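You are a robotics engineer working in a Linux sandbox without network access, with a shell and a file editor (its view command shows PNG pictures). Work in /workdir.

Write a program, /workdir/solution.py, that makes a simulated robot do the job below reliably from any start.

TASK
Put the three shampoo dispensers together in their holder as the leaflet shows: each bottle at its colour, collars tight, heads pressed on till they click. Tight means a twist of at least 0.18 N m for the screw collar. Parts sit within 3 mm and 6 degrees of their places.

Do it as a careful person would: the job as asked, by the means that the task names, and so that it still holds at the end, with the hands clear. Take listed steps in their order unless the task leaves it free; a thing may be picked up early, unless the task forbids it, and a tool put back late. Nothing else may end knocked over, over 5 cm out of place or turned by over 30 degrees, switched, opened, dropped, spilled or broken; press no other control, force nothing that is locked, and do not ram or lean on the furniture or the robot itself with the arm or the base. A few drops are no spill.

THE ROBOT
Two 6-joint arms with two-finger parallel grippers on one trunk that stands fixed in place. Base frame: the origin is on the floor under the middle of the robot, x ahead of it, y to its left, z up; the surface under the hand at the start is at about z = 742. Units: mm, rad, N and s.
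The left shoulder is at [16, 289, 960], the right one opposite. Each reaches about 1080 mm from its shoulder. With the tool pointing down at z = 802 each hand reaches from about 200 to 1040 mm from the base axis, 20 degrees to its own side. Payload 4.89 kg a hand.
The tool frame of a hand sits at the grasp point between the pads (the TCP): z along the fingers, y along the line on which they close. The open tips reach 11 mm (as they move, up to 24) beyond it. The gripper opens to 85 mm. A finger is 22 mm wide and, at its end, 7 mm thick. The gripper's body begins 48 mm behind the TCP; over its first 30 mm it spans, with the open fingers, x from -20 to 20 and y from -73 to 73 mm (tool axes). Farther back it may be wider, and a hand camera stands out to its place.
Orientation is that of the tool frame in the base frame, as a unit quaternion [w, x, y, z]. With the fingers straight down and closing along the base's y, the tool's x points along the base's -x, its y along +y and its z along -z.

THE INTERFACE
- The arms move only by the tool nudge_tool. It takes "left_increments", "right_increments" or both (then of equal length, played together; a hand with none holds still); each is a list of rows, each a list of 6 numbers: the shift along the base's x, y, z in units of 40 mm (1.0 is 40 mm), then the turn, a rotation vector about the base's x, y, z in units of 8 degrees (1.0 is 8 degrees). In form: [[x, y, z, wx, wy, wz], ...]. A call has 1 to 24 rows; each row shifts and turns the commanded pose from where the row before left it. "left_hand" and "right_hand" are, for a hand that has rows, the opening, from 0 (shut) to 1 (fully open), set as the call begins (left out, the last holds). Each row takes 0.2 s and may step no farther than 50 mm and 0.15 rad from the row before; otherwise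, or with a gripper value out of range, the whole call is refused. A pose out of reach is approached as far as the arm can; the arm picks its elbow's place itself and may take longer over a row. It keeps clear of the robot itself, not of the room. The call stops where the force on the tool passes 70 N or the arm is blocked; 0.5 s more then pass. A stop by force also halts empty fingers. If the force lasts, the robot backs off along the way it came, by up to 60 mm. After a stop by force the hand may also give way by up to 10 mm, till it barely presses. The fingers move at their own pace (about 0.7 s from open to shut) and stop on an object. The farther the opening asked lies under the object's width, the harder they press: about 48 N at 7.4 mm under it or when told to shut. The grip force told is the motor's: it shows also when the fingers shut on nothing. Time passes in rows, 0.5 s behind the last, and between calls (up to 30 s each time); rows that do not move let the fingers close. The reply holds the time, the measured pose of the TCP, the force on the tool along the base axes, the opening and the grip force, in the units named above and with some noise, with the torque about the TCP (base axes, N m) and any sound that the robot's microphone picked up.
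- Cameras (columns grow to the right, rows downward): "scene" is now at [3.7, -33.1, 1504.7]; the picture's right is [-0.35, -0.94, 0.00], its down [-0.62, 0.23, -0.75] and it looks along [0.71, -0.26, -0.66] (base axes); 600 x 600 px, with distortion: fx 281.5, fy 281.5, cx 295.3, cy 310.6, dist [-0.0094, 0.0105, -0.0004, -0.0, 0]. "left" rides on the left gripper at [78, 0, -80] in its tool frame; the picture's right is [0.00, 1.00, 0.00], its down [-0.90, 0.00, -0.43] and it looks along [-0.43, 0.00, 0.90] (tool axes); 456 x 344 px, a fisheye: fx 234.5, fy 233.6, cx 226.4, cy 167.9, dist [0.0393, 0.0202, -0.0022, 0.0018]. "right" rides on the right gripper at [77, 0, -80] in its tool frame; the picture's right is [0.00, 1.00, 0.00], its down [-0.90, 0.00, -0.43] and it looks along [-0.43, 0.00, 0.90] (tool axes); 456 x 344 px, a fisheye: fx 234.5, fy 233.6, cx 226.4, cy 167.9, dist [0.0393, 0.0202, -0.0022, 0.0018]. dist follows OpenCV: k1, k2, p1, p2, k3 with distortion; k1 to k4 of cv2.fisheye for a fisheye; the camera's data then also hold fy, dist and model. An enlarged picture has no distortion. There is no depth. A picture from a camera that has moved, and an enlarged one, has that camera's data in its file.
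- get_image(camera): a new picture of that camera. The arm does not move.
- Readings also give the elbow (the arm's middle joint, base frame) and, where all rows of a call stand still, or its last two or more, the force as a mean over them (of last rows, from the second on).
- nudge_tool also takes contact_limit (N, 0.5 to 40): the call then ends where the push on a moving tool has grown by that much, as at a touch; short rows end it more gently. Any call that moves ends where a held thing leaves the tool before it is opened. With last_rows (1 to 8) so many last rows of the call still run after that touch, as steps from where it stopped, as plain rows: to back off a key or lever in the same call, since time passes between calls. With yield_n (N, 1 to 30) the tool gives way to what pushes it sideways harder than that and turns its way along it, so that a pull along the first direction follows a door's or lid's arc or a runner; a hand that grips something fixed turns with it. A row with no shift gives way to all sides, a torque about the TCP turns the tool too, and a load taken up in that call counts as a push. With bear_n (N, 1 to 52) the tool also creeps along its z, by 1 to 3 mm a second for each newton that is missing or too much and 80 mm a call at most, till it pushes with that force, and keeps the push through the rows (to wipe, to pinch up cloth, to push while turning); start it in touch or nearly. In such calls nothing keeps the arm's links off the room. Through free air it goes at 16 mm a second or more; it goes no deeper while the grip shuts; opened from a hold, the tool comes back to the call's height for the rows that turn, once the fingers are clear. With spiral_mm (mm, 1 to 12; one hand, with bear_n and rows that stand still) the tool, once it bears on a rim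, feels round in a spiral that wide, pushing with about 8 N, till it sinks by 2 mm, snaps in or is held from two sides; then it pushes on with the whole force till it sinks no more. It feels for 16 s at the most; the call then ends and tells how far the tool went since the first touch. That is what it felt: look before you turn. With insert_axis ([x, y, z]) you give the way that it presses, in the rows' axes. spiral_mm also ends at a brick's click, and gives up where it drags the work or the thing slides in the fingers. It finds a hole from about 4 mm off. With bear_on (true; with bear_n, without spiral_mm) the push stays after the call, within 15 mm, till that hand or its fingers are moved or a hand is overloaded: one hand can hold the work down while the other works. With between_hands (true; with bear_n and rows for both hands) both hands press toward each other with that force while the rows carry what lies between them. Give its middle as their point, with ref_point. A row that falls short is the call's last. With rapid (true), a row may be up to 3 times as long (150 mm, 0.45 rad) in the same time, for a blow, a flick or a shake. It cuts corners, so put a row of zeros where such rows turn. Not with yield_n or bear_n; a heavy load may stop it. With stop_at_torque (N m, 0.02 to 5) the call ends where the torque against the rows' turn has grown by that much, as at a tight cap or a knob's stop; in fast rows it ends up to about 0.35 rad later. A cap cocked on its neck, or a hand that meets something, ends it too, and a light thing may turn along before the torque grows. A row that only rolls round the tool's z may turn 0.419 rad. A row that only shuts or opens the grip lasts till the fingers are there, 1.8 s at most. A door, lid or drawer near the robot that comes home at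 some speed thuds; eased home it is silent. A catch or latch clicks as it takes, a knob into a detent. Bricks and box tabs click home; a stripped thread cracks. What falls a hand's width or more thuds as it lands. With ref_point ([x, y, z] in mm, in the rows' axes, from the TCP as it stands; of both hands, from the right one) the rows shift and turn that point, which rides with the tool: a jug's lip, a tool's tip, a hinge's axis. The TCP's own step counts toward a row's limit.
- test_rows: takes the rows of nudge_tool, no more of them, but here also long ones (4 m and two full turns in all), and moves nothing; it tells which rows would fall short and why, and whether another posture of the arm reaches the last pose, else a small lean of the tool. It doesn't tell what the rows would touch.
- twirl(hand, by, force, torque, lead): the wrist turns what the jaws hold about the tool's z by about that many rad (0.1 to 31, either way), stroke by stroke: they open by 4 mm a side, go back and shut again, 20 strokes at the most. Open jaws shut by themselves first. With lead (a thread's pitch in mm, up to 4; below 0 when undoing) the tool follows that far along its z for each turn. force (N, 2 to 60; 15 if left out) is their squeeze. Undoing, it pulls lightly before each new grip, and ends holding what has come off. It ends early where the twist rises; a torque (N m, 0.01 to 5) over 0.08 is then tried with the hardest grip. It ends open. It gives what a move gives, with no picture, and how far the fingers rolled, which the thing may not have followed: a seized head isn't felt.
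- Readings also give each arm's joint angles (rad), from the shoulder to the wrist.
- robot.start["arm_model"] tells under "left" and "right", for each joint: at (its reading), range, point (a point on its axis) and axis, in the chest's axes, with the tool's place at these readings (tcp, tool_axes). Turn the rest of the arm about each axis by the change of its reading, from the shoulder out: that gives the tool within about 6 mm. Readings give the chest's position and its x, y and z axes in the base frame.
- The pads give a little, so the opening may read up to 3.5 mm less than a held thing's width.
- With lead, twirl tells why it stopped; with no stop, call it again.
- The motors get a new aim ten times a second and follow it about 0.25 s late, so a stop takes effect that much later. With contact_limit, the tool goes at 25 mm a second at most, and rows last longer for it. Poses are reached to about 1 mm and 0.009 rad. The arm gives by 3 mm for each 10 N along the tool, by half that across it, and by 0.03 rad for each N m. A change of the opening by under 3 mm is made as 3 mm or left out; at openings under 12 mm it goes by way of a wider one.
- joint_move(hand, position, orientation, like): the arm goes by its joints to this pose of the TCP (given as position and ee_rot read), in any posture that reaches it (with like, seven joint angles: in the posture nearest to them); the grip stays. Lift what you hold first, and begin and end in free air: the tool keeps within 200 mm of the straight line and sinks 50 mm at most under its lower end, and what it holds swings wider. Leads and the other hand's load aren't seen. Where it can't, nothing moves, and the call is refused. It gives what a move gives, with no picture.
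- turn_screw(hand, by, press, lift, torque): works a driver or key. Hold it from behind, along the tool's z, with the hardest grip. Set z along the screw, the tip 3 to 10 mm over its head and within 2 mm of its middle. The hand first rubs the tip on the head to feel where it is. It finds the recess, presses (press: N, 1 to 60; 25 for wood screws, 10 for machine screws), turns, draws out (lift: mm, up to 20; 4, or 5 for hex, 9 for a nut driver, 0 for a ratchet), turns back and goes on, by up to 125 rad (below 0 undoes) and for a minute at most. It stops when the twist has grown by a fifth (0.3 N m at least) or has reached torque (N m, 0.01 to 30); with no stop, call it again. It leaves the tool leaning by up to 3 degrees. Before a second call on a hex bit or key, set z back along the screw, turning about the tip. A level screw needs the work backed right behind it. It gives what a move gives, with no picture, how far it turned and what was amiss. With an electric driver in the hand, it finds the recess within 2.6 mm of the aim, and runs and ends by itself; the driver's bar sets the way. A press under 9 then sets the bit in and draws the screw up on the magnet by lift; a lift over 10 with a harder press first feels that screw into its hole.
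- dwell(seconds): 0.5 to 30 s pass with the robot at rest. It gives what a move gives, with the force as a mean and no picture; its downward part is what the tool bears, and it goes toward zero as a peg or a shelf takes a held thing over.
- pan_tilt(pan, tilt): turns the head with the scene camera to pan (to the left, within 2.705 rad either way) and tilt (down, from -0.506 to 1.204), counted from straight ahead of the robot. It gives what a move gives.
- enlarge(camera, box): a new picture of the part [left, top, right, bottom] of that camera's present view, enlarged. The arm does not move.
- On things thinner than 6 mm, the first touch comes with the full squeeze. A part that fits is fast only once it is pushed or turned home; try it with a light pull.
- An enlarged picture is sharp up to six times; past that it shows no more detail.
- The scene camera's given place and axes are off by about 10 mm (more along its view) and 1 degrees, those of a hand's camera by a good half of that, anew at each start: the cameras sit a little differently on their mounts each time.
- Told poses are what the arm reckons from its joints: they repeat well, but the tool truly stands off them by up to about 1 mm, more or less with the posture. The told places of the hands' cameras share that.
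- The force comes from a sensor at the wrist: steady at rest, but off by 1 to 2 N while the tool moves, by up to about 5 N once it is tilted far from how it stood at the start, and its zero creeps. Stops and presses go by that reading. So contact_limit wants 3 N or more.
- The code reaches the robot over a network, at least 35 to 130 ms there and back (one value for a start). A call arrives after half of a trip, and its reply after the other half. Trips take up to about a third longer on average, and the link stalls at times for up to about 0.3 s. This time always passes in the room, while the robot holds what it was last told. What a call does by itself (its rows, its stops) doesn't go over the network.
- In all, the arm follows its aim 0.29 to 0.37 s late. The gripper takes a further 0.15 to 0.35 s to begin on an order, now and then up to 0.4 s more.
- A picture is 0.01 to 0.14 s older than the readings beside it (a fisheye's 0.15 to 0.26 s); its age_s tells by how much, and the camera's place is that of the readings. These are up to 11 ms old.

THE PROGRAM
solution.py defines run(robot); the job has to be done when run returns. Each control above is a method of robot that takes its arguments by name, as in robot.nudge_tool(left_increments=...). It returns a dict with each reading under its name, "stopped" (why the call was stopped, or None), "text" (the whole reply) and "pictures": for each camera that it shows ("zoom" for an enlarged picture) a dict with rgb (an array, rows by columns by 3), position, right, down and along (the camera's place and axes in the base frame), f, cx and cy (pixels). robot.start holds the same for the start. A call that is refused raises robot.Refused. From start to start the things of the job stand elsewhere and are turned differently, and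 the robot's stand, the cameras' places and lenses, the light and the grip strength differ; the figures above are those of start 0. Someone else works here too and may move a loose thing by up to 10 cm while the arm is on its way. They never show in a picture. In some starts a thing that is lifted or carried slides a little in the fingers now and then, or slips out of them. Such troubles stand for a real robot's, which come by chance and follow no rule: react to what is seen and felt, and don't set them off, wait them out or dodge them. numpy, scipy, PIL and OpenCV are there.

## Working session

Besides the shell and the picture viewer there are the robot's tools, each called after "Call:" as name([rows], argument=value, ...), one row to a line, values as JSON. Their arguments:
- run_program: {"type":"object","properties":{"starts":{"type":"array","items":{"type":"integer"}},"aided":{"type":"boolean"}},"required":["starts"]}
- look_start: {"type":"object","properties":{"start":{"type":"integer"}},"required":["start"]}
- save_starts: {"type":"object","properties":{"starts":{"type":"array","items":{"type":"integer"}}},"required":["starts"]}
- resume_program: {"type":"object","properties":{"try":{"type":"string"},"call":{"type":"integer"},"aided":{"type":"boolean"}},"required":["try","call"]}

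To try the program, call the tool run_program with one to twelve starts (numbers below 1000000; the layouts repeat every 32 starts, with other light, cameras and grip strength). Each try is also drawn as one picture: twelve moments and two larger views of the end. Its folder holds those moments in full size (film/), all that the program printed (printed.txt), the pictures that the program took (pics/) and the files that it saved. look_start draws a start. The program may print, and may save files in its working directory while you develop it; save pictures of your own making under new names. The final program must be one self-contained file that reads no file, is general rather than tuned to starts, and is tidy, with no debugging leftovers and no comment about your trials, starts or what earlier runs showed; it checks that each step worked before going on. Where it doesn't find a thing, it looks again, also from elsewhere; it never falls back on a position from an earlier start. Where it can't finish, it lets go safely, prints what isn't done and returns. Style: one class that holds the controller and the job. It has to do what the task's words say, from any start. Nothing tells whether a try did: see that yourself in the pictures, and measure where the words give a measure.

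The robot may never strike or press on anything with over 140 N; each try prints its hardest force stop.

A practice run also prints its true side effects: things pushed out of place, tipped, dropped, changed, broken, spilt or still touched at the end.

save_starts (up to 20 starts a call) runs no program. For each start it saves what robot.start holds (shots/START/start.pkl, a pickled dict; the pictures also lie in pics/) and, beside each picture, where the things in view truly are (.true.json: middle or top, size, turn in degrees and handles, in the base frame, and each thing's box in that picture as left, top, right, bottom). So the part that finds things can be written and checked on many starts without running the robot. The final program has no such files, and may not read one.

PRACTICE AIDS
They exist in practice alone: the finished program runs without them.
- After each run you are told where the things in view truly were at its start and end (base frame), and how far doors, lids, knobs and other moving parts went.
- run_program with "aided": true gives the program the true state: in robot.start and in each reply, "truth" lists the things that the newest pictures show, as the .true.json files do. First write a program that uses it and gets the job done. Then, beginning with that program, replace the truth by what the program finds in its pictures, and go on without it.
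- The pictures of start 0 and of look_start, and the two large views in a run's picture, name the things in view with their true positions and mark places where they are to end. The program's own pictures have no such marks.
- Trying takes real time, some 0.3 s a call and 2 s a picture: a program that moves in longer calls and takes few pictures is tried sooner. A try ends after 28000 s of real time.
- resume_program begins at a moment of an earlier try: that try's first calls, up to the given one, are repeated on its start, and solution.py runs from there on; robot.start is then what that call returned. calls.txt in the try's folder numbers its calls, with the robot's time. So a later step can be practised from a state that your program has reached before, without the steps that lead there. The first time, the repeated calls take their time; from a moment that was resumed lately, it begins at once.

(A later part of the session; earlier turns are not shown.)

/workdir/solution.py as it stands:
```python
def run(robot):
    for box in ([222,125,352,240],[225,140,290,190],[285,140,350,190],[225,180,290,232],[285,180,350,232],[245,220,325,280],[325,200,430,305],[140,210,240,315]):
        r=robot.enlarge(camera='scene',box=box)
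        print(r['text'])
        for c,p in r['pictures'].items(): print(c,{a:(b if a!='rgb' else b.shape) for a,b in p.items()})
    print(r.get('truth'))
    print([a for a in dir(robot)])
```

```bash
cd /workdir && ls runs/004_start16 runs/004_start16/*/ && head -c 1500 runs/004_start16/printed.txt; cat runs/004_start16/calls.txt
```

```text
runs/004_start16:
calls.txt
film
film.png
pics
printed.txt
solution.py

runs/004_start16/film/:
00_0s.png
01_0s.png
02_0s.png
03_0s.png
04_0s.png
05_0s.png
06_0s.png
07_0s.png
08_0s.png
09_0s.png
10_0s.png
11_0s.png

runs/004_start16/pics/:
000_left.json
000_left.png
000_right.json
000_right.png
000_scene.json
000_scene.png
001_zoom.json
001_zoom.png
002_zoom.json
002_zoom.png
003_zoom.json
003_zoom.png
004_zoom.json
004_zoom.png
005_zoom.json
005_zoom.png
006_zoom.json
006_zoom.png
007_zoom.json
007_zoom.png
008_zoom.json
008_zoom.png
4.61 times; it has an f, cx and cy of its own
zoom {'position': array([ 5.0000e-01, -2.1000e+00,  1.4902e+03]), 'right': array([-0.0242, -0.9997,  0.    ]), 'down': array([-0.768 ,  0.0186, -0.6401]), 'along': array([ 0.6399, -0.0155, -0.7683]), 'f': 1457.0, 'cx': 338.2, 'cy': 890.7, 'age_s': 0.02, 'rgb': (600, 600, 3)}
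9.22 times; it has an f, cx and cy of its own
zoom {'position': array([ 5.0000e-01, -2.1000e+00,  1.4902e+03]), 'right': array([-0.0243, -0.9997,  0.    ]), 'down': array([-0.768 ,  0.0186, -0.6401]), 'along': array([ 0.6399, -0.0155, -0.7683]), 'f': 2914.1, 'cx': 649.0, 'cy': 1643.2, 'age_s': 0.036, 'rgb': (600, 600, 3)}
9.22 times; it has an f, cx and cy of its own
zoom {'position': array([ 5.0000e-01, -2.2000e+00,  1.4902e+03]), 'right': array([-0.0243, -0.9997,  0.    ]), 'down': array([-0.768 ,  0.0187, -0.6401]), 'along': array([ 0.6399, -0.0155, -0.7683]), 'f': 2914.1, 'cx': 94.9, 'cy': 1642.8, 'age_s': 0.02, 'rgb': (600, 600, 3)}
9.22 times; it has an f, cx and cy of its own
zoom {'position': array([ 5.0000e-01, -2.2000e+00,  1.4902e+03]), 'right': array([-0.0243, -0.9997,  0.    ]), 'down': array([-0.768 ,  0.0187, -0.6401]), 'along': array([ 0.6399, -0.0155, -0.7683]), 'f': 2914.1, 'cx': 649.0, 'cy': 1264.7, 'age_s': 0.037, 'rgb': (600, 600, 3)}
9.22 times; it has an f, cx and cy of its own
zoom {'position': array([ 5.0000e-01, -2.2000e+00,  1.4902e+03]), 'right': array([-0.0243, -0.9997,  0.    ]), 'down': array([-0.768 ,  0.0187, -0.6401]), 'along'1 0.0 s enlarge
2 0.1 s enlarge
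3 0.1 s enlarge
4 0.2 s enlarge
5 0.2 s enlarge
6 0.3 s enlarge
7 0.3 s enlarge
8 0.4 s enlarge
```

View /workdir/runs/004_start16/film.png

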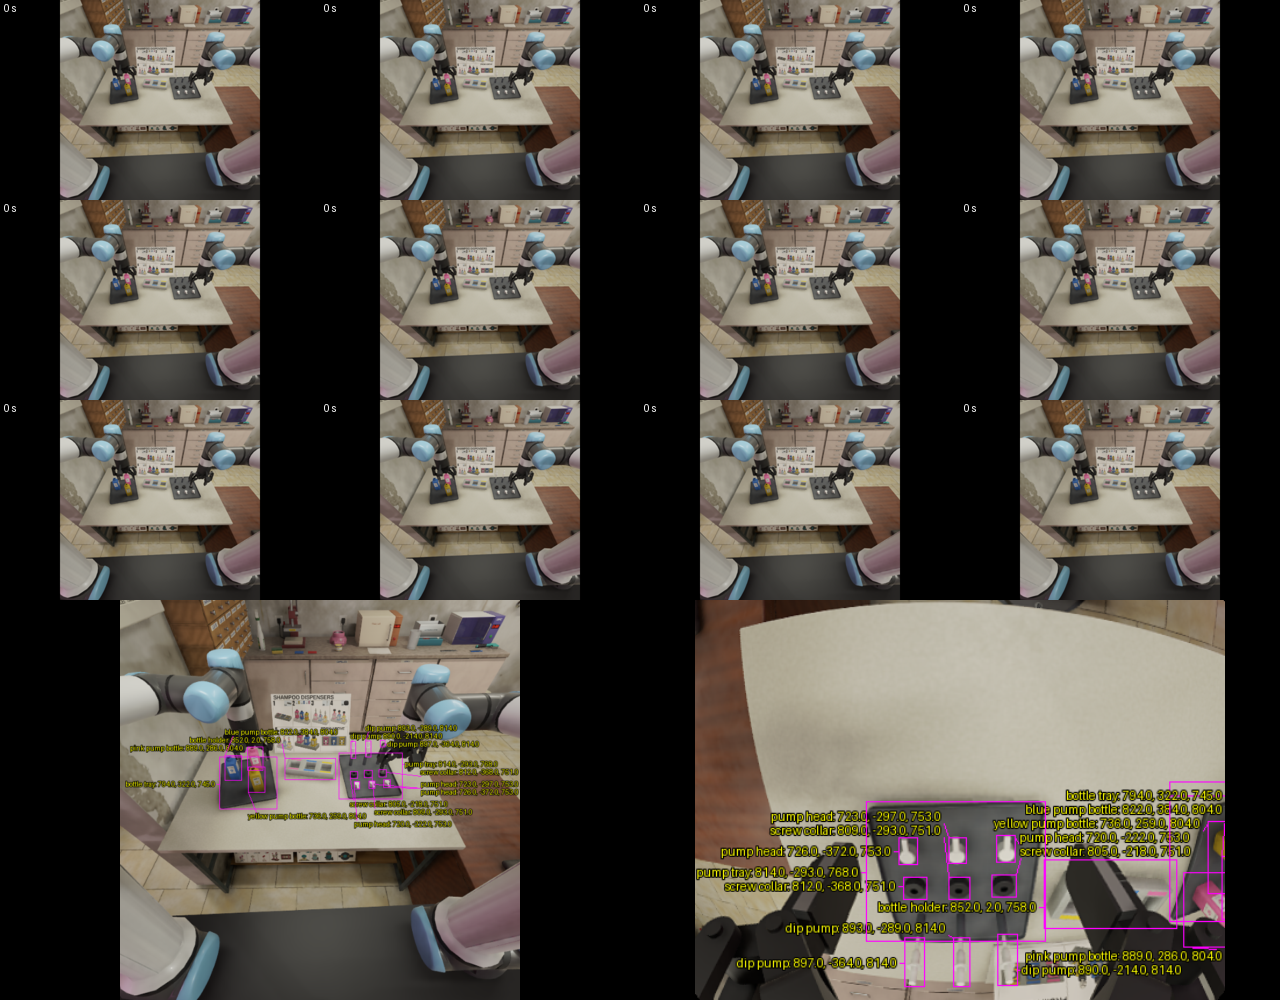

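```bash
cd /workdir && cat > mont.py <<'E'
import sys,cv2,numpy as np
# usage: mont.py out cols size files...
out,cols,size=sys.argv[1],int(sys.argv[2]),int(sys.argv[3])
ims=[]
for f in sys.argv[4:]:
    im=cv2.imread(f); s=size/max(im.shape[:2])
    im=cv2.resize(im,None,fx=s,fy=s,interpolation=cv2.INTER_AREA if s<1 else cv2.INTER_CUBIC)
    cv2.putText(im,f.split('/')[-1][:-4],(3,14),0,0.5,(0,0,255),1)
    ims.append(im)
H=max(i.shape[0] for i in ims);W=max(i.shape[1] for i in ims)
ims=[cv2.copyMakeBorder(i,0,H-i.shape[0],0,W-i.shape[1],cv2.BORDER_CONSTANT) for i in ims]
while len(ims)%cols: ims.append(np.zeros_like(ims[0]))
cv2.imwrite(out,np.vstack([np.hstack(ims[i:i+cols]) for i in range(0,len(ims),cols)]))
E
python3 mont.py v/m.png 2 600 runs/004_start16/pics/00[2-5]_zoom.png; python3 mont.py v/m2.png 2 600 runs/004_start16/pics/00[1678]_zoom.png
```

```text
(no output)
```

View /workdir/v/m.png

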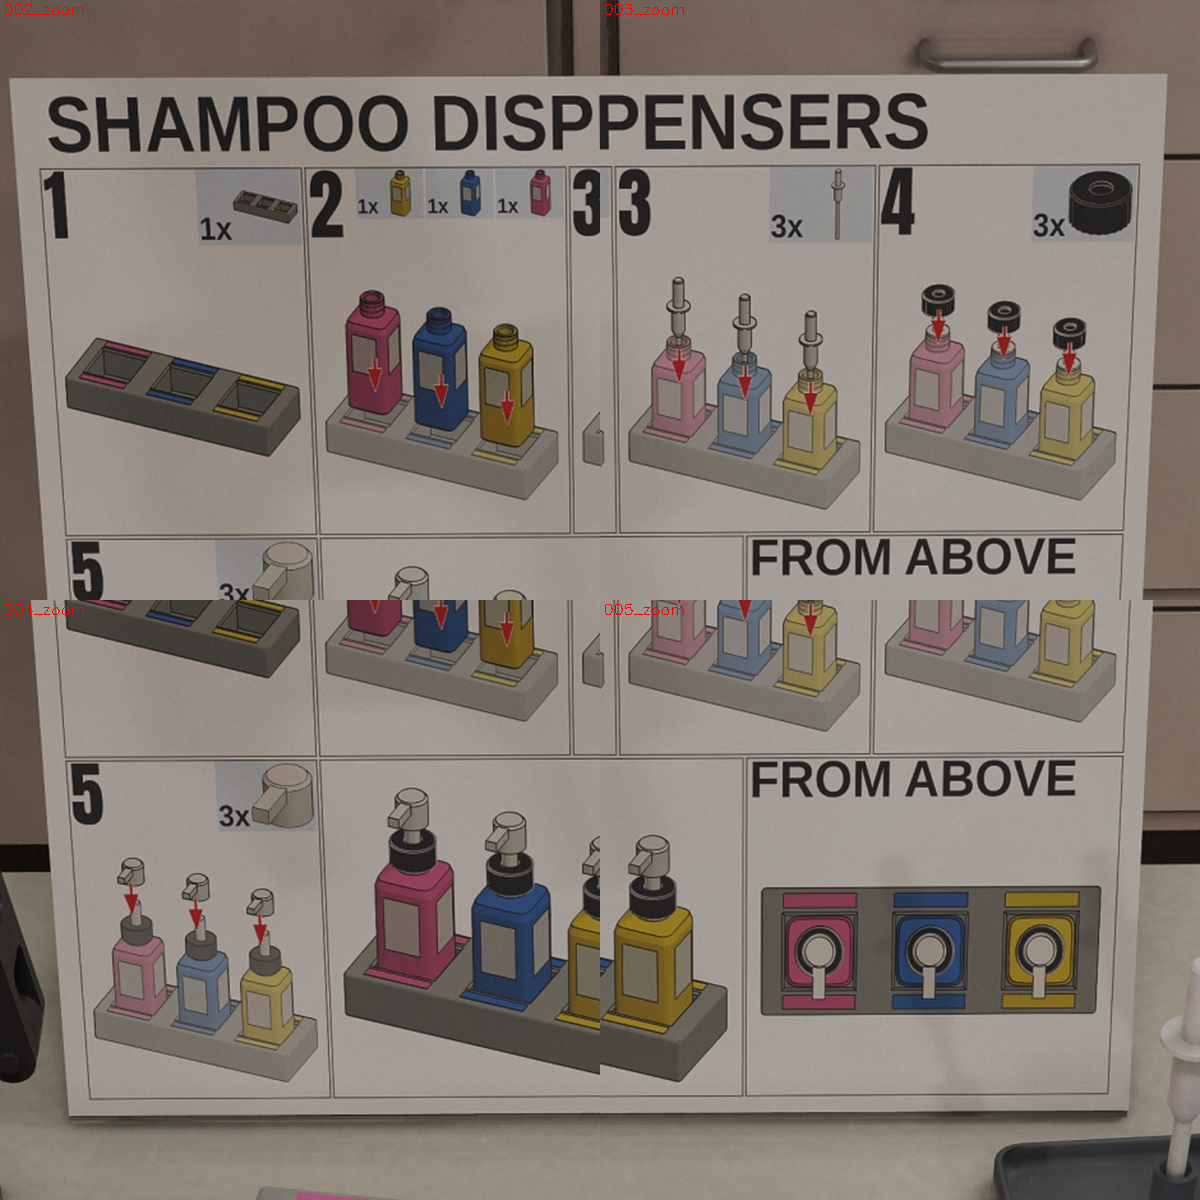

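View /workdir/v/m2.png

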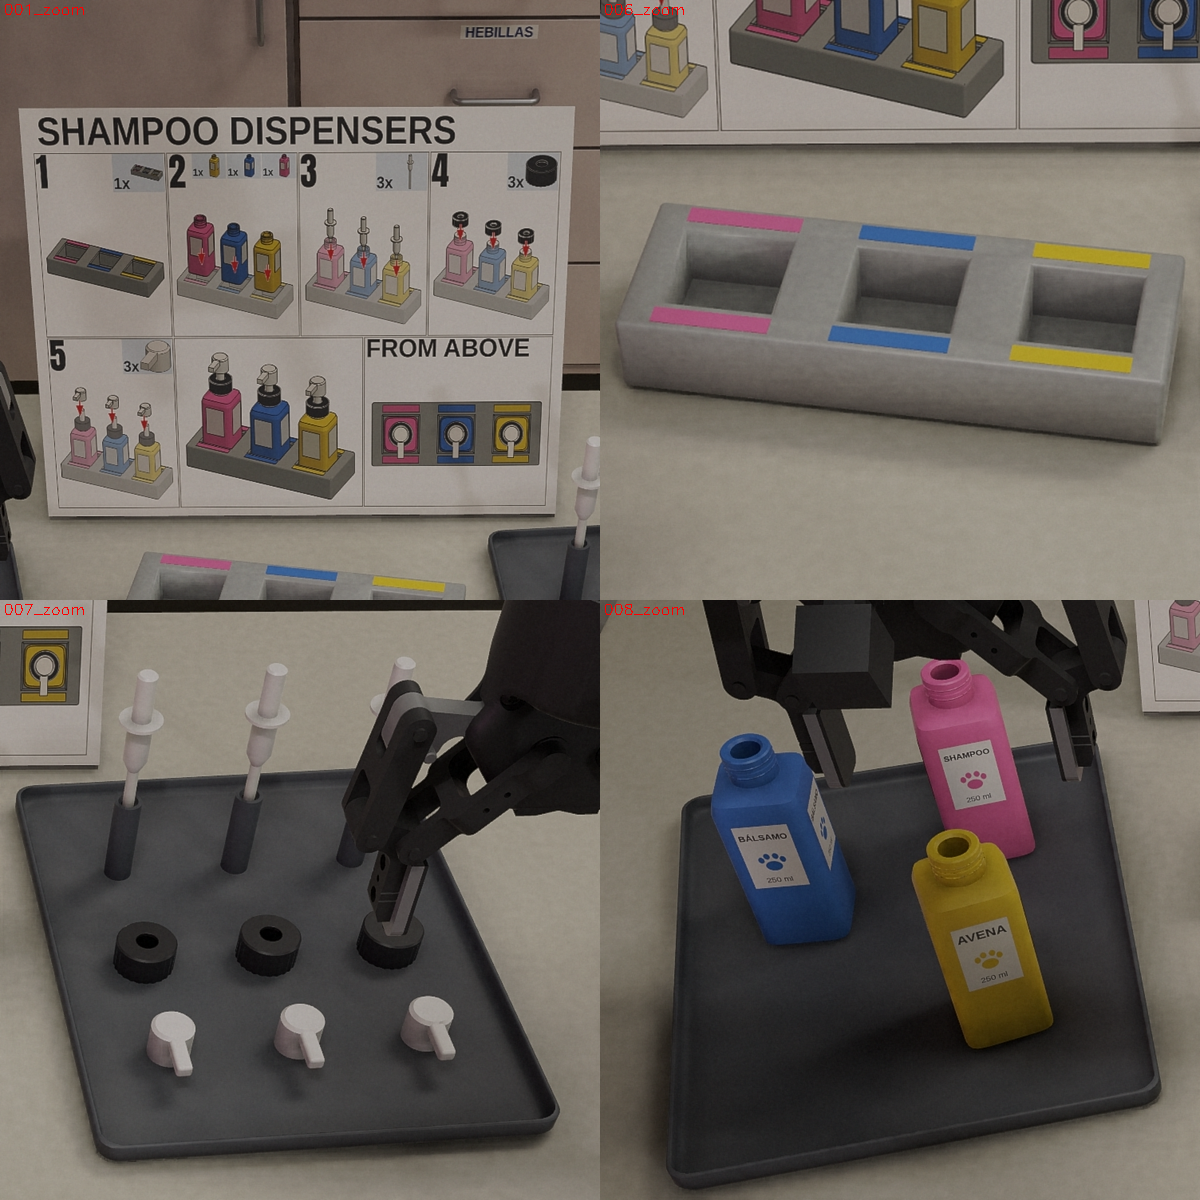

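```bash
cd /workdir && cat > truth.py <<'E'
import json,pickle,numpy as np
def load(i):
    T={}
    for c in ['scene','left','right']:
        d=json.load(open(f'/workdir/shots/{i}/pics/000_{c}.true.json'))
        for t in d['things']:
            T[(t['name'],tuple(t['centre']) if 'centre' in t else ())]=t
    return pickle.load(open(f'/workdir/shots/{i}/start.pkl','rb')),list(T.values())
E
python3 -c "
from truth import *
B={'L':np.array([60,420]),'R':np.array([60,-420])}
f=lambda p:'%4d/%4d'%tuple(np.linalg.norm(np.array(p[:2])-B[k]) for k in 'LR')
for i in range(32):
    s,T=load(i)
    h=[t for t in T if t['name']=='bottle holder'][0]; a=np.radians(h['yaw']);u=np.array([np.cos(a),np.sin(a)])
    front=h['yaw']<0
    pk=[np.array(h['centre'][:2])+k*80*u for k in (-1,0,1)]
    ba,pa=('L','R') if front else ('R','L')
    g=lambda n,k:sorted(int(np.linalg.norm(np.array(t['centre'][:2])-B[k])) for t in T if t['name'].endswith(n))
    print(i,'F' if front else 'B','pockets L/R',[f(p) for p in pk],'bot',g('pump bottle',ba),'pump',g('dip pump',pa),g('dip pump',ba),'col',g('collar',pa),g('collar',ba),'head',g('head',pa),g('head',ba))
"; python3 -c "
import pickle
for i in (1,5,26):
    s=pickle.load(open(f'/workdir/shots/{i}/start.pkl','rb'))
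    print({c:{k:v for k,v in p.items() if k in('f','fy','cx','cy','dist','model')} for c,p in s['pictures'].items()},[p['rgb'].shape for p in s['pictures'].values()])
"
```

```text
0 B pockets L/R ['1074/ 711', '1030/ 738', ' 992/ 772'] bot [626, 685, 782] pump [766, 792, 823] [752, 799, 851] col [848, 871, 900] [821, 864, 912] head [932, 953, 978] [893, 934, 978]
1 B pockets L/R [' 952/ 978', ' 899/ 993', ' 851/1014'] bot [873, 916, 1027] pump [657, 675, 702] [997, 1039, 1086] col [741, 757, 780] [1070, 1110, 1153] head [825, 841, 861] [1145, 1183, 1223]
2 B pockets L/R ['1020/ 738', ' 969/ 760', ' 922/ 789'] bot [618, 653, 771] pump [761, 779, 802] [804, 857, 912] col [845, 861, 882] [870, 918, 970] head [930, 944, 963] [938, 983, 1031]
3 B pockets L/R [' 985/ 733', ' 930/ 752', ' 879/ 779'] bot [618, 662, 772] pump [751, 763, 784] [831, 885, 941] col [836, 847, 865] [894, 944, 998] head [920, 931, 948] [960, 1007, 1058]
4 B pockets L/R ['1019/ 773', ' 974/ 801', ' 934/ 836'] bot [673, 719, 827] pump [748, 765, 791] [824, 875, 929] col [831, 848, 870] [891, 938, 988] head [915, 931, 951] [961, 1005, 1052]
5 F pockets L/R [' 914/ 990', ' 902/ 920', ' 898/ 851'] bot [715, 810, 868] pump [869, 882, 900] [1072, 1114, 1160] col [785, 799, 819] [1002, 1047, 1095] head [701, 716, 739] [933, 981, 1033]
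6 B pockets L/R [' 924/ 833', ' 858/ 835', ' 793/ 845'] bot [749, 800, 904] pump [617, 643, 678] [877, 921, 968] col [698, 722, 752] [948, 989, 1034] head [781, 803, 830] [1022, 1060, 1102]
7 B pockets L/R [' 927/ 840', ' 872/ 859', ' 821/ 884'] bot [754, 807, 909] pump [633, 663, 701] [886, 925, 970] col [713, 740, 774] [960, 997, 1038] head [795, 819, 850] [1037, 1071, 1110]
8 B pockets L/R [' 915/ 824', ' 874/ 860', ' 838/ 902'] bot [767, 828, 921] pump [623, 654, 691] [886, 927, 971] col [703, 731, 764] [961, 998, 1039] head [785, 809, 840] [1038, 1072, 1110]
9 F pockets L/R [' 790/ 974', ' 806/ 917', ' 829/ 864'] bot [746, 878, 897] pump [772, 807, 846] [950, 980, 1014] col [696, 734, 777] [871, 903, 940] head [622, 663, 711] [792, 829, 869]
10 B pockets L/R [' 964/ 855', ' 918/ 882', ' 877/ 916'] bot [732, 767, 884] pump [690, 708, 733] [908, 956, 1007] col [773, 790, 813] [976, 1021, 1069] head [858, 873, 893] [1047, 1089, 1135]
11 F pockets L/R [' 865/ 965', ' 894/ 920', ' 928/ 880'] bot [743, 847, 898] pump [871, 885, 905] [1073, 1113, 1158] col [786, 802, 825] [1001, 1044, 1091] head [702, 719, 744] [931, 978, 1028]
12 B pockets L/R [' 927/ 786', ' 892/ 828', ' 862/ 876'] bot [701, 757, 855] pump [674, 694, 720] [880, 929, 980] col [757, 775, 799] [948, 993, 1042] head [842, 857, 879] [1019, 1061, 1107]
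13 B pockets L/R [' 876/ 813', ' 855/ 869', ' 842/ 928'] bot [765, 816, 919] pump [609, 634, 666] [898, 943, 990] col [691, 713, 743] [970, 1011, 1055] head [774, 795, 821] [1044, 1083, 1124]
14 F pockets L/R [' 856/ 976', ' 892/ 939', ' 934/ 908'] bot [720, 819, 874] pump [866, 881, 902] [1034, 1076, 1121] col [782, 799, 822] [963, 1008, 1056] head [697, 716, 742] [894, 942, 993]
15 B pockets L/R [' 993/ 860', ' 952/ 892', ' 916/ 929'] bot [777, 802, 927] pump [745, 757, 776] [939, 989, 1042] col [829, 840, 858] [1005, 1052, 1102] head [915, 925, 941] [1075, 1119, 1167]
16 F pockets L/R [' 877/ 950', ' 895/ 897', ' 920/ 848'] bot [694, 762, 839] pump [838, 843, 855] [1044, 1093, 1146] col [753, 759, 771] [980, 1034, 1089] head [667, 674, 689] [920, 976, 1034]
17 B pockets L/R [' 981/ 833', ' 928/ 852', ' 879/ 878'] bot [687, 725, 840] pump [708, 722, 744] [898, 948, 1002] col [792, 805, 825] [964, 1011, 1061] head [877, 889, 907] [1033, 1077, 1125]
18 B pockets L/R [' 951/ 785', ' 908/ 819', ' 870/ 859'] bot [671, 714, 825] pump [668, 693, 723] [843, 891, 942] col [751, 773, 800] [913, 957, 1004] head [834, 853, 879] [985, 1026, 1071]
19 F pockets L/R [' 862/ 923', ' 884/ 871', ' 913/ 823'] bot [715, 803, 866] pump [822, 833, 851] [1055, 1100, 1148] col [738, 750, 769] [987, 1035, 1086] head [653, 667, 688] [921, 972, 1026]
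20 F pockets L/R [' 803/ 883', ' 859/ 863', ' 918/ 849'] bot [680, 771, 832] pump [864, 871, 884] [1062, 1110, 1160] col [779, 786, 801] [996, 1047, 1100] head [693, 701, 718] [932, 986, 1042]
21 B pockets L/R [' 975/ 790', ' 913/ 800', ' 855/ 816'] bot [663, 705, 817] pump [721, 738, 763] [861, 911, 965] col [805, 820, 843] [928, 975, 1025] head [889, 904, 923] [998, 1042, 1089]
22 F pockets L/R [' 830/ 924', ' 845/ 865', ' 867/ 810'] bot [712, 793, 861] pump [880, 884, 893] [1051, 1101, 1154] col [796, 798, 810] [988, 1041, 1097] head [709, 714, 726] [928, 985, 1043]
23 B pockets L/R [' 905/ 818', ' 874/ 864', ' 849/ 915'] bot [744, 777, 896] pump [673, 691, 717] [917, 965, 1016] col [756, 772, 795] [985, 1030, 1077] head [841, 855, 876] [1058, 1099, 1144]
24 B pockets L/R [' 969/ 820', ' 925/ 850', ' 885/ 886'] bot [745, 791, 899] pump [715, 736, 764] [895, 940, 989] col [798, 817, 842] [965, 1007, 1053] head [881, 899, 922] [1039, 1078, 1121]
25 B pockets L/R [' 972/ 873', ' 911/ 879', ' 852/ 892'] bot [803, 871, 957] pump [715, 736, 764] [933, 977, 1024] col [798, 817, 843] [1005, 1046, 1090] head [881, 899, 922] [1080, 1118, 1159]
26 F pockets L/R [' 985/1056', ' 979/ 992', ' 980/ 930'] bot [846, 966, 1000] pump [866, 892, 922] [1095, 1125, 1159] col [785, 813, 847] [1016, 1048, 1084] head [706, 737, 774] [938, 973, 1012]
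27 B pockets L/R [' 999/ 647', ' 968/ 692', ' 943/ 743'] bot [597, 671, 750] pump [763, 787, 816] [752, 802, 855] col [846, 867, 894] [821, 866, 915] head [929, 949, 973] [892, 934, 979]
28 B pockets L/R ['1014/ 773', ' 976/ 807', ' 942/ 848'] bot [638, 683, 792] pump [739, 755, 779] [828, 879, 934] col [823, 838, 859] [893, 942, 993] head [908, 922, 941] [962, 1007, 1056]
29 B pockets L/R [' 990/ 858', ' 939/ 879', ' 893/ 907'] bot [747, 789, 901] pump [670, 693, 722] [881, 927, 977] col [753, 773, 800] [951, 993, 1040] head [836, 855, 880] [1024, 1064, 1107]
30 F pockets L/R [' 858/ 925', ' 891/ 883', ' 930/ 846'] bot [737, 838, 891] pump [838, 849, 866] [1064, 1109, 1156] col [753, 765, 785] [995, 1042, 1092] head [668, 681, 704] [928, 978, 1031]
31 F pockets L/R [' 892/ 996', ' 910/ 945', ' 935/ 898'] bot [731, 847, 887] pump [850, 868, 891] [1054, 1093, 1136] col [767, 786, 812] [980, 1023, 1069] head [684, 705, 734] [909, 955, 1004]
{'scene': {'f': 240.6, 'cx': 295.3, 'cy': 310.6, 'fy': 240.5, 'dist': array([-0.0094,  0.0105, -0.0004, -0.    ,  0.    ]), 'model': 'radial'}, 'right': {'f': 234.5, 'cx': 226.4, 'cy': 167.9, 'fy': 233.6, 'dist': array([ 0.0393,  0.0202, -0.0022,  0.0018]), 'model': 'fisheye'}, 'left': {'f': 234.5, 'cx': 226.4, 'cy': 167.9, 'fy': 233.6, 'dist': array([ 0.0393,  0.0202, -0.0022,  0.0018]), 'model': 'fisheye'}} [(600, 600, 3), (344, 456, 3), (344, 456, 3)]
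{'scene': {'f': 304.5, 'cx': 295.3, 'cy': 310.6, 'fy': 304.5, 'dist': array([-0.0094,  0.0105, -0.0004, -0.    ,  0.    ]), 'model': 'radial'}, 'right': {'f': 234.5, 'cx': 226.4, 'cy': 167.9, 'fy': 233.6, 'dist': array([ 0.0393,  0.0202, -0.0022,  0.0018]), 'model': 'fisheye'}, 'left': {'f': 234.5, 'cx': 226.4, 'cy': 167.9, 'fy': 233.6, 'dist': array([ 0.0393,  0.0202, -0.0022,  0.0018]), 'model': 'fisheye'}} [(600, 600, 3), (344, 456, 3), (344, 456, 3)]
{'scene': {'f': 306.0, 'cx': 295.3, 'cy': 310.6, 'fy': 306.0, 'dist': array([-0.0094,  0.0105, -0.0004, -0.    ,  0.    ]), 'model': 'radial'}, 'right': {'f': 234.5, 'cx': 226.4, 'cy': 167.9, 'fy': 233.6, 'dist': array([ 0.0393,  0.0202, -0.0022,  0.0018]), 'model': 'fisheye'}, 'left': {'f': 234.5, 'cx': 226.4, 'cy': 167.9, 'fy': 233.6, 'dist': array([ 0.0393,  0.0202, -0.0022,  0.0018]), 'model': 'fisheye'}} [(600, 600, 3), (344, 456, 3), (344, 456, 3)]
```

```bash
cd /workdir && python3 -c "
from truth import *
for i in range(32):
    s,T=load(i)
    for t in T:
        if not any(k in t['name'] for k in ('pump','bottle','collar','leaflet')): print(i,t)
"
cat > base.py <<'E'
import time, pickle
import numpy as np
import cv2
from scipy.spatial.transform import Rotation as Rot

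UP = np.array([0., 0., 1.])
DOWN = np.diag([-1., 1., -1.])
def rz(a): return Rot.from_rotvec([0, 0, a]).as_matrix()
def ry(a): return Rot.from_rotvec([0, a, 0]).as_matrix()
def att(yaw, lean=0.):
    """yaw: heading of the fingers' lean (deg); camera on the opposite side"""
    return rz(np.radians(yaw)) @ ry(-np.radians(lean)) @ DOWN

class Dev:
    def __init__(s, robot):
        s.robot = robot; s.r = dict(robot.start); s.truth = robot.start.get('truth'); s.n = 0
    def call(s, name, quiet=False, **k):
        t = time.time()
        r = getattr(s.robot, name)(**k); s.n += 1
        s.r.update(r)
        if r.get('truth'): s.truth = r['truth']
        if not quiet:
            h = k.get('hand') or ('left' if 'left_increments' in k else 'right')
            o = 'left' if h == 'right' else 'right'
            kk = {a: b for a, b in k.items() if 'incr' not in a}
            txt = ' | '.join(l.replace(h + '_', '') for l in r['text'].split('\n') if not l.startswith((o + '_', 'chest', 'head', h + '_elbow', h + '_joint')))
            print(f'#{s.n} {name} {h} {kk} [{time.time()-t:.1f}s] pics={list(r.get("pictures",{}))} stopped={r["stopped"]} :: {txt}')
        return r
    def pos(s, h): return np.array(s.r[h + '_position'], float)
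    def rot(s, h): return Rot.from_quat(s.r[h + '_ee_rot'], scalar_first=True).as_matrix()
    def force(s, h): return np.array(s.r[h + '_contact_force'], float)
    def rel(s, h, d=(0,0,0), w=(0,0,0), step=40., turn=0.12, grip=None, still=0, **k):
        d = np.array(d, float); w = np.array(w, float)
        n = max(1, int(np.ceil(max(np.linalg.norm(d) / step, np.linalg.norm(w) / turn))))
        rows = [list(np.r_[d / n / 40, np.degrees(w) / n / 8])] * n + [[0.] * 6] * still
        while rows:
            a = {h + '_increments': rows[:24]}; rows = rows[24:]
            if grip is not None: a[h + '_hand'] = grip / 85
            r = s.call('nudge_tool', **a, **k)
            if r['stopped']: break
        return r
    def go(s, h, p, R=None, fine=False, **k):
        R = s.rot(h) if R is None else R
        r = s.rel(h, np.array(p) - s.pos(h), Rot.from_matrix(R @ s.rot(h).T).as_rotvec(), **k)
        if fine and not r['stopped']:
            r = s.rel(h, np.array(p) - s.pos(h), Rot.from_matrix(R @ s.rot(h).T).as_rotvec())
        return r
    def grip(s, h, w): return s.rel(h, grip=w)
    def find(s, name): return [t for t in s.truth if t['name'].endswith(name)]
    def show(s, *names):
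        for t in s.truth:
            if any(n in t['name'] for n in names): print('     ', {k: v for k, v in t.items() if k != 'box'})
    def pic(s, h): return s.call('get_image', quiet=True, camera=h)['pictures'][h]
    def zoom(s, h, box): return s.call('enlarge', quiet=True, camera=h, box=[int(b) for b in box])['pictures']['zoom']
E
cat > exp.py <<'E'
def run(robot):
    d = Dev(robot); h = 'right'
    T = list(d.truth)
    P = np.array(d.find('dip pump')[1]['centre']); C = np.array(d.find('collar')[1]['centre']); H = np.array(d.find('head')[1]['centre'])
    B = np.array(d.find('yellow pump bottle')[0]['centre']); K = d.find('holder')[0]
    d.go(h, H + [0, 0, 200], att(0))
    d.go(h, H + [0, 0, 50], att(0), fine=True); d.pic(h); d.zoom(h, [168, 140, 288, 240])
    d.go(h, C + [0, 0, 50], att(0)); d.pic(h); d.zoom(h, [168, 140, 288, 240])
    d.go(h, C + [0, 0, 200], att(0))
    d.go(h, P + [0, 0, 110], att(0)); d.pic(h); d.zoom(h, [168, 140, 288, 240])
    d.go(h, P + [-40, 0, 100], att(0, 35)); d.pic(h); d.zoom(h, [148, 100, 308, 260])
    h = 'left'
    d.go(h, B + [0, 0, 200], att(0))
    d.go(h, B + [0, 0, 110], att(0)); d.pic(h); d.zoom(h, [148, 100, 308, 260])
    d.go(h, B + [-60, 0, 100], att(0, 35)); d.pic(h); d.zoom(h, [148, 100, 308, 260])
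    d.go(h, B + [0, 0, 200], att(0))
    d.go(h, np.array(K['centre']) + [-30, 0, 200], att(-12))
    d.go(h, np.array(K['centre']) + [-30, 0, 130], att(-12)); d.pic(h); d.zoom(h, [70, 100, 386, 260])
    d.call('pan_tilt', pan=0.9, tilt=0.5)
    print(robot.test_rows(left_increments=[[5, 0, 0, 0, 0, 0]])['text'])
E
cat base.py exp.py > solution.py
```

```text
1 {'name': 'pink ribbon drawer', 'centre': [499.0, -523.0, 1032.0], 'handles': [[481.0, -447.0, 1029.0]], 'moves': 'slides', 'axis': [-0.23, 0.97, 0.0], 'now': 0.0, 'shut_open': [0.0, 117.0]}
15 {'name': 'pink ribbon drawer', 'centre': [349.0, -582.0, 1040.0], 'handles': [[349.0, -503.0, 1037.0]], 'moves': 'slides', 'axis': [0.0, 1.0, 0.0], 'now': 0.0, 'shut_open': [0.0, 117.0]}
21 {'name': 'pink ribbon drawer', 'centre': [271.0, -626.0, 1032.0], 'handles': [[276.0, -547.0, 1029.0]], 'moves': 'slides', 'axis': [0.06, 1.0, 0.0], 'now': 0.0, 'shut_open': [0.0, 117.0]}
23 {'name': 'pink ribbon drawer', 'centre': [365.0, -585.0, 1034.0], 'handles': [[359.0, -507.0, 1032.0]], 'moves': 'slides', 'axis': [-0.08, 1.0, 0.0], 'now': 0.0, 'shut_open': [0.0, 117.0]}
```

Call:
run_program(starts=[16], aided=true)

```text
start 16: the program ran to its end; ended at 23 s after 29 calls; force stops 0; side effects: none; picture: runs/005_start16/film.png
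truly, at the start (base frame, mm): bottle holder middle [852.0, 2.0, 758.0], turned -102.0 degrees; pink pump bottle middle [889.0, 286.0, 804.0], turned -74.0 degrees; dip pump middle [890.0, -214.0, 814.0], turned -88.0 degrees; blue pump bottle middle [822.0, 384.0, 804.0], turned -85.0 degrees; dip pump middle [893.0, -289.0, 814.0], turned -88.0 degrees; yellow pump bottle middle [736.0, 259.0, 804.0], turned -69.0 degrees; dip pump middle [897.0, -364.0, 814.0], turned -88.0 degrees; screw collar middle [805.0, -218.0, 751.0], turned 92.0 degrees; pump head middle [720.0, -222.0, 753.0], turned -88.0 degrees; screw collar middle [809.0, -293.0, 751.0], turned 92.0 degrees; pump head middle [723.0, -297.0, 753.0], turned -88.0 degrees; screw collar middle [812.0, -368.0, 751.0], turned 92.0 degrees; pump head middle [726.0, -372.0, 753.0], turned -88.0 degrees; bottle tray middle [794.0, 322.0, 745.0], turned -78.0 degrees; pump tray middle [814.0, -293.0, 768.0], turned -88.0 degrees
truly, at the end (base frame, mm): bottle holder middle [852.0, 2.0, 758.0], turned -102.0 degrees; pink pump bottle middle [889.0, 286.0, 804.0], turned -74.0 degrees; dip pump middle [890.0, -214.0, 814.0], turned -88.0 degrees; blue pump bottle middle [822.0, 384.0, 804.0], turned -85.0 degrees; dip pump middle [893.0, -289.0, 814.0], turned -88.0 degrees; yellow pump bottle middle [736.0, 259.0, 804.0], turned -69.0 degrees; dip pump middle [897.0, -364.0, 814.0], turned -88.0 degrees; screw collar middle [805.0, -218.0, 751.0], turned 92.0 degrees; pump head middle [720.0, -222.0, 753.0], turned -88.0 degrees; screw collar middle [809.0, -293.0, 751.0], turned 92.0 degrees; pump head middle [723.0, -297.0, 753.0], turned -88.0 degrees; screw collar middle [812.0, -368.0, 751.0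], turned 92.0 degrees; pump head middle [726.0, -372.0, 753.0], turned -88.0 degrees; pump tray middle [814.0, -293.0, 768.0], turned -88.0 degrees; dispenser leaflet middle [1102.0, -11.0, 871.0], turned -92.0 degrees; bottle tray middle [794.0, 322.0, 745.0], turned -78.0 degrees
, 0.954, 0.0] | contact_force: [0.7, -0.2, 0.7] | ft_torque: [0.03, 0.19, 0.02] | gripper_width: 85.1 | grasp_force: 0.1 | right joints allow a turn about the tool's z of: [2.967, -2.967]
#16 nudge_tool left {} [0.8s] pics=[] stopped=None :: time_s: 12.3 | position: [735.6, 259.2, 1003.8] | ee_rot: [-0.001, -0.001, 1.0, 0.0] | contact_force: [-0.4, -0.3, -0.7] | ft_torque: [0.01, -0.06, -0.01] | gripper_width: 85.1 | grasp_force: 0.0 | left joints allow a turn about the tool's z of: [2.967, -2.967]
#17 nudge_tool left {} [0.7s] pics=[] stopped=None :: time_s: 13.7 | position: [736.5, 259.1, 914.1] | ee_rot: [0.001, -0.001, 1.0, 0.0] | contact_force: [0.4, -0.6, 0.1] | ft_torque: [0.08, 0.05, 0.01] | gripper_width: 85.1 | grasp_force: 0.1 | left joints allow a turn about the tool's z of: [2.967, -2.967]
#20 nudge_tool left {} [1.0s] pics=[] stopped=None :: time_s: 15.7 | position: [675.6, 259.2, 904.4] | ee_rot: [0.3, 0.001, 0.954, 0.0] | contact_force: [1.5, -1.0, 1.3] | ft_torque: [0.11, 0.36, 0.09] | gripper_width: 85.1 | grasp_force: 0.1 | left joints allow a turn about the tool's z of: [2.967, -2.967]
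#23 nudge_tool left {} [1.1s] pics=[] stopped=None :: time_s: 17.7 | position: [736.4, 259.2, 1003.8] | ee_rot: [0.002, 0.003, 1.0, 0.0] | contact_force: [-0.6, 0.0, -1.1] | ft_torque: [0.0, -0.08, -0.01] | gripper_width: 85.1 | grasp_force: 0.0 | left joints allow a turn about the tool's z of: [2.967, -2.967]
#24 nudge_tool left {} [1.2s] pics=[] stopped=None :: time_s: 20.1 | position: [821.5, 1.4, 957.8] | ee_rot: [-0.003, 0.101, 0.995, 0.002] | contact_force: [-0.2, 0.4, -0.5] | ft_torque: [-0.05, -0.03, -0.01] | gripper_width: 85.1 | grasp_force: 0.0 | left joints allow a turn about the tool's z of: [3.142, -2.793]
#25 nudge_tool left {} [0.6s] pics=[] stopped=None :: time_s: 21.2 | position: [822.1, 2.9, 888.8] | ee_rot: [0.002, 0.106, 0.994, -0.003] | contact_force: [-0.2, -0.6, -0.2] | ft_torque: [0.09, -0.05, 0.01] | gripper_width: 85.1 | grasp_force: 0.1 | left joints allow a turn about the tool's z of: [3.142, -2.793]
#28 pan_tilt right {'pan': 0.9, 'tilt': 0.5} [0.8s] pics=[] stopped=None :: time_s: 22.9 | position: [852.9, -289.7, 914.5] | ee_rot: [0.301, 0.0, 0.954, 0.001] | contact_force: [1.1, -1.0, -0.3] | ft_torque: [0.12, 0.17, 0.1] | gripper_width: 85.1 | grasp_force: 0.0
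left hand would fall short: row 1 (row 1: joint 3 at its end (1 is at the shoulder); short by 152.0 mm and 0.0 rad; no clear posture reaches the last pose from here)
```

```bash
cd /workdir && cut -c1-330 runs/005_start16/printed.txt | head -12; ls runs/005_start16/pics; python3 mont.py v/m.png 3 456 runs/005_start16/pics/*_zoom.png;  python3 mont.py v/m2.png 3 456 $(ls runs/005_start16/pics/*_{left,right}.png | grep -v 000_ | sort)
```

```text
#1 nudge_tool right {} [1.1s] pics=[] stopped=None :: time_s: 1.7 | position: [722.8, -297.2, 953.5] | ee_rot: [-0.002, 0.0, 1.0, 0.0] | contact_force: [0.1, 0.7, 0.5] | ft_torque: [-0.09, 0.0, 0.0] | gripper_width: 85.1 | grasp_force: 0.0 | right joints allow a turn about the tool's z of: [2.967, -2.967]
#2 nudge_tool right {} [0.9s] pics=[] stopped=None :: time_s: 3.3 | position: [723.4, -297.3, 802.5] | ee_rot: [0.002, 0.0, 1.0, 0.0] | contact_force: [0.6, -0.1, 1.0] | ft_torque: [0.02, 0.07, -0.01] | gripper_width: 85.1 | grasp_force: 0.0 | right joints allow a turn about the tool's z of: [2.967, -2.967]
#3 nudge_tool right {} [0.6s] pics=[] stopped=None :: time_s: 4.2 | position: [723.2, -297.3, 802.6] | ee_rot: [0.003, 0.0, 1.0, 0.0] | contact_force: [0.2, 0.3, 1.2] | ft_torque: [-0.03, 0.02, -0.01] | gripper_width: 85.1 | grasp_force: 0.0 | right joints allow a turn about the tool's z of: [2.967, -2.967]
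#6 nudge_tool right {} [0.8s] pics=[] stopped=None :: time_s: 5.6 | position: [808.5, -292.8, 801.6] | ee_rot: [-0.003, 0.0, 1.0, 0.0] | contact_force: [-0.1, 0.6, -0.3] | ft_torque: [-0.08, -0.02, 0.0] | gripper_width: 85.1 | grasp_force: 0.0 | right joints allow a turn about the tool's z of: [2.967, -2.967]
#9 nudge_tool right {} [0.8s] pics=[] stopped=None :: time_s: 7.2 | position: [809.0, -293.1, 950.9] | ee_rot: [0.001, 0.0, 1.0, 0.0] | contact_force: [0.8, 0.5, -0.1] | ft_torque: [-0.07, 0.11, -0.01] | gripper_width: 85.1 | grasp_force: 0.0 | right joints allow a turn about the tool's z of: [2.967, -2.967]
#10 nudge_tool right {} [0.8s] pics=[] stopped=None :: time_s: 8.7 | position: [893.2, -288.3, 923.1] | ee_rot: [0.0, 0.0, 1.0, 0.0] | contact_force: [0.2, -0.3, 0.1] | ft_torque: [0.04, 0.03, 0.0] | gripper_width: 85.1 | grasp_force: 0.1 | right joints allow a turn about the tool's z of: [2.967, -2.967]
#13 nudge_tool right {} [1.1s] pics=[] stopped=None :: time_s: 10.7 | position: [852.8, -289.8, 914.8] | ee_rot: [0.301, 0.0, 0.954, 0.0] | contact_force: [0.7, -0.2, 0.7] | ft_torque: [0.03, 0.19, 0.02] | gripper_width: 85.1 | grasp_force: 0.1 | right joints allow a turn about the tool's z of: [2.967, -2.967]
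#16 nudge_tool left {} [0.8s] pics=[] stopped=None :: time_s: 12.3 | position: [735.6, 259.2, 1003.8] | ee_rot: [-0.001, -0.001, 1.0, 0.0] | contact_force: [-0.4, -0.3, -0.7] | ft_torque: [0.01, -0.06, -0.01] | gripper_width: 85.1 | grasp_force: 0.0 | left joints allow a turn about the tool's z of: [2.967, -2.967]
#17 nudge_tool left {} [0.7s] pics=[] stopped=None :: time_s: 13.7 | position: [736.5, 259.1, 914.1] | ee_rot: [0.001, -0.001, 1.0, 0.0] | contact_force: [0.4, -0.6, 0.1] | ft_torque: [0.08, 0.05, 0.01] | gripper_width: 85.1 | grasp_force: 0.1 | left joints allow a turn about the tool's z of: [2.967, -2.967]
#20 nudge_tool left {} [1.0s] pics=[] stopped=None :: time_s: 15.7 | position: [675.6, 259.2, 904.4] | ee_rot: [0.3, 0.001, 0.954, 0.0] | contact_force: [1.5, -1.0, 1.3] | ft_torque: [0.11, 0.36, 0.09] | gripper_width: 85.1 | grasp_force: 0.1 | left joints allow a turn about the tool's z of: [2.967, -2.967]
#23 nudge_tool left {} [1.1s] pics=[] stopped=None :: time_s: 17.7 | position: [736.4, 259.2, 1003.8] | ee_rot: [0.002, 0.003, 1.0, 0.0] | contact_force: [-0.6, 0.0, -1.1] | ft_torque: [0.0, -0.08, -0.01] | gripper_width: 85.1 | grasp_force: 0.0 | left joints allow a turn about the tool's z of: [2.967, -2.967]
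#24 nudge_tool left {} [1.2s] pics=[] stopped=None :: time_s: 20.1 | position: [821.5, 1.4, 957.8] | ee_rot: [-0.003, 0.101, 0.995, 0.002] | contact_force: [-0.2, 0.4, -0.5] | ft_torque: [-0.05, -0.03, -0.01] | gripper_width: 85.1 | grasp_force: 0.0 | left joints allow a turn about the tool's z of: [3.142, -2.793]
000_left.json
000_left.png
000_right.json
000_right.png
000_scene.json
000_scene.png
004_right.json
004_right.png
005_zoom.json
005_zoom.png
008_right.json
008_right.png
009_zoom.json
009_zoom.png
012_right.json
012_right.png
013_zoom.json
013_zoom.png
016_right.json
016_right.png
017_zoom.json
017_zoom.png
020_left.json
020_left.png
021_zoom.json
021_zoom.png
023_left.json
023_left.png
025_zoom.json
025_zoom.png
030_left.json
030_left.png
031_zoom.json
031_zoom.png
```

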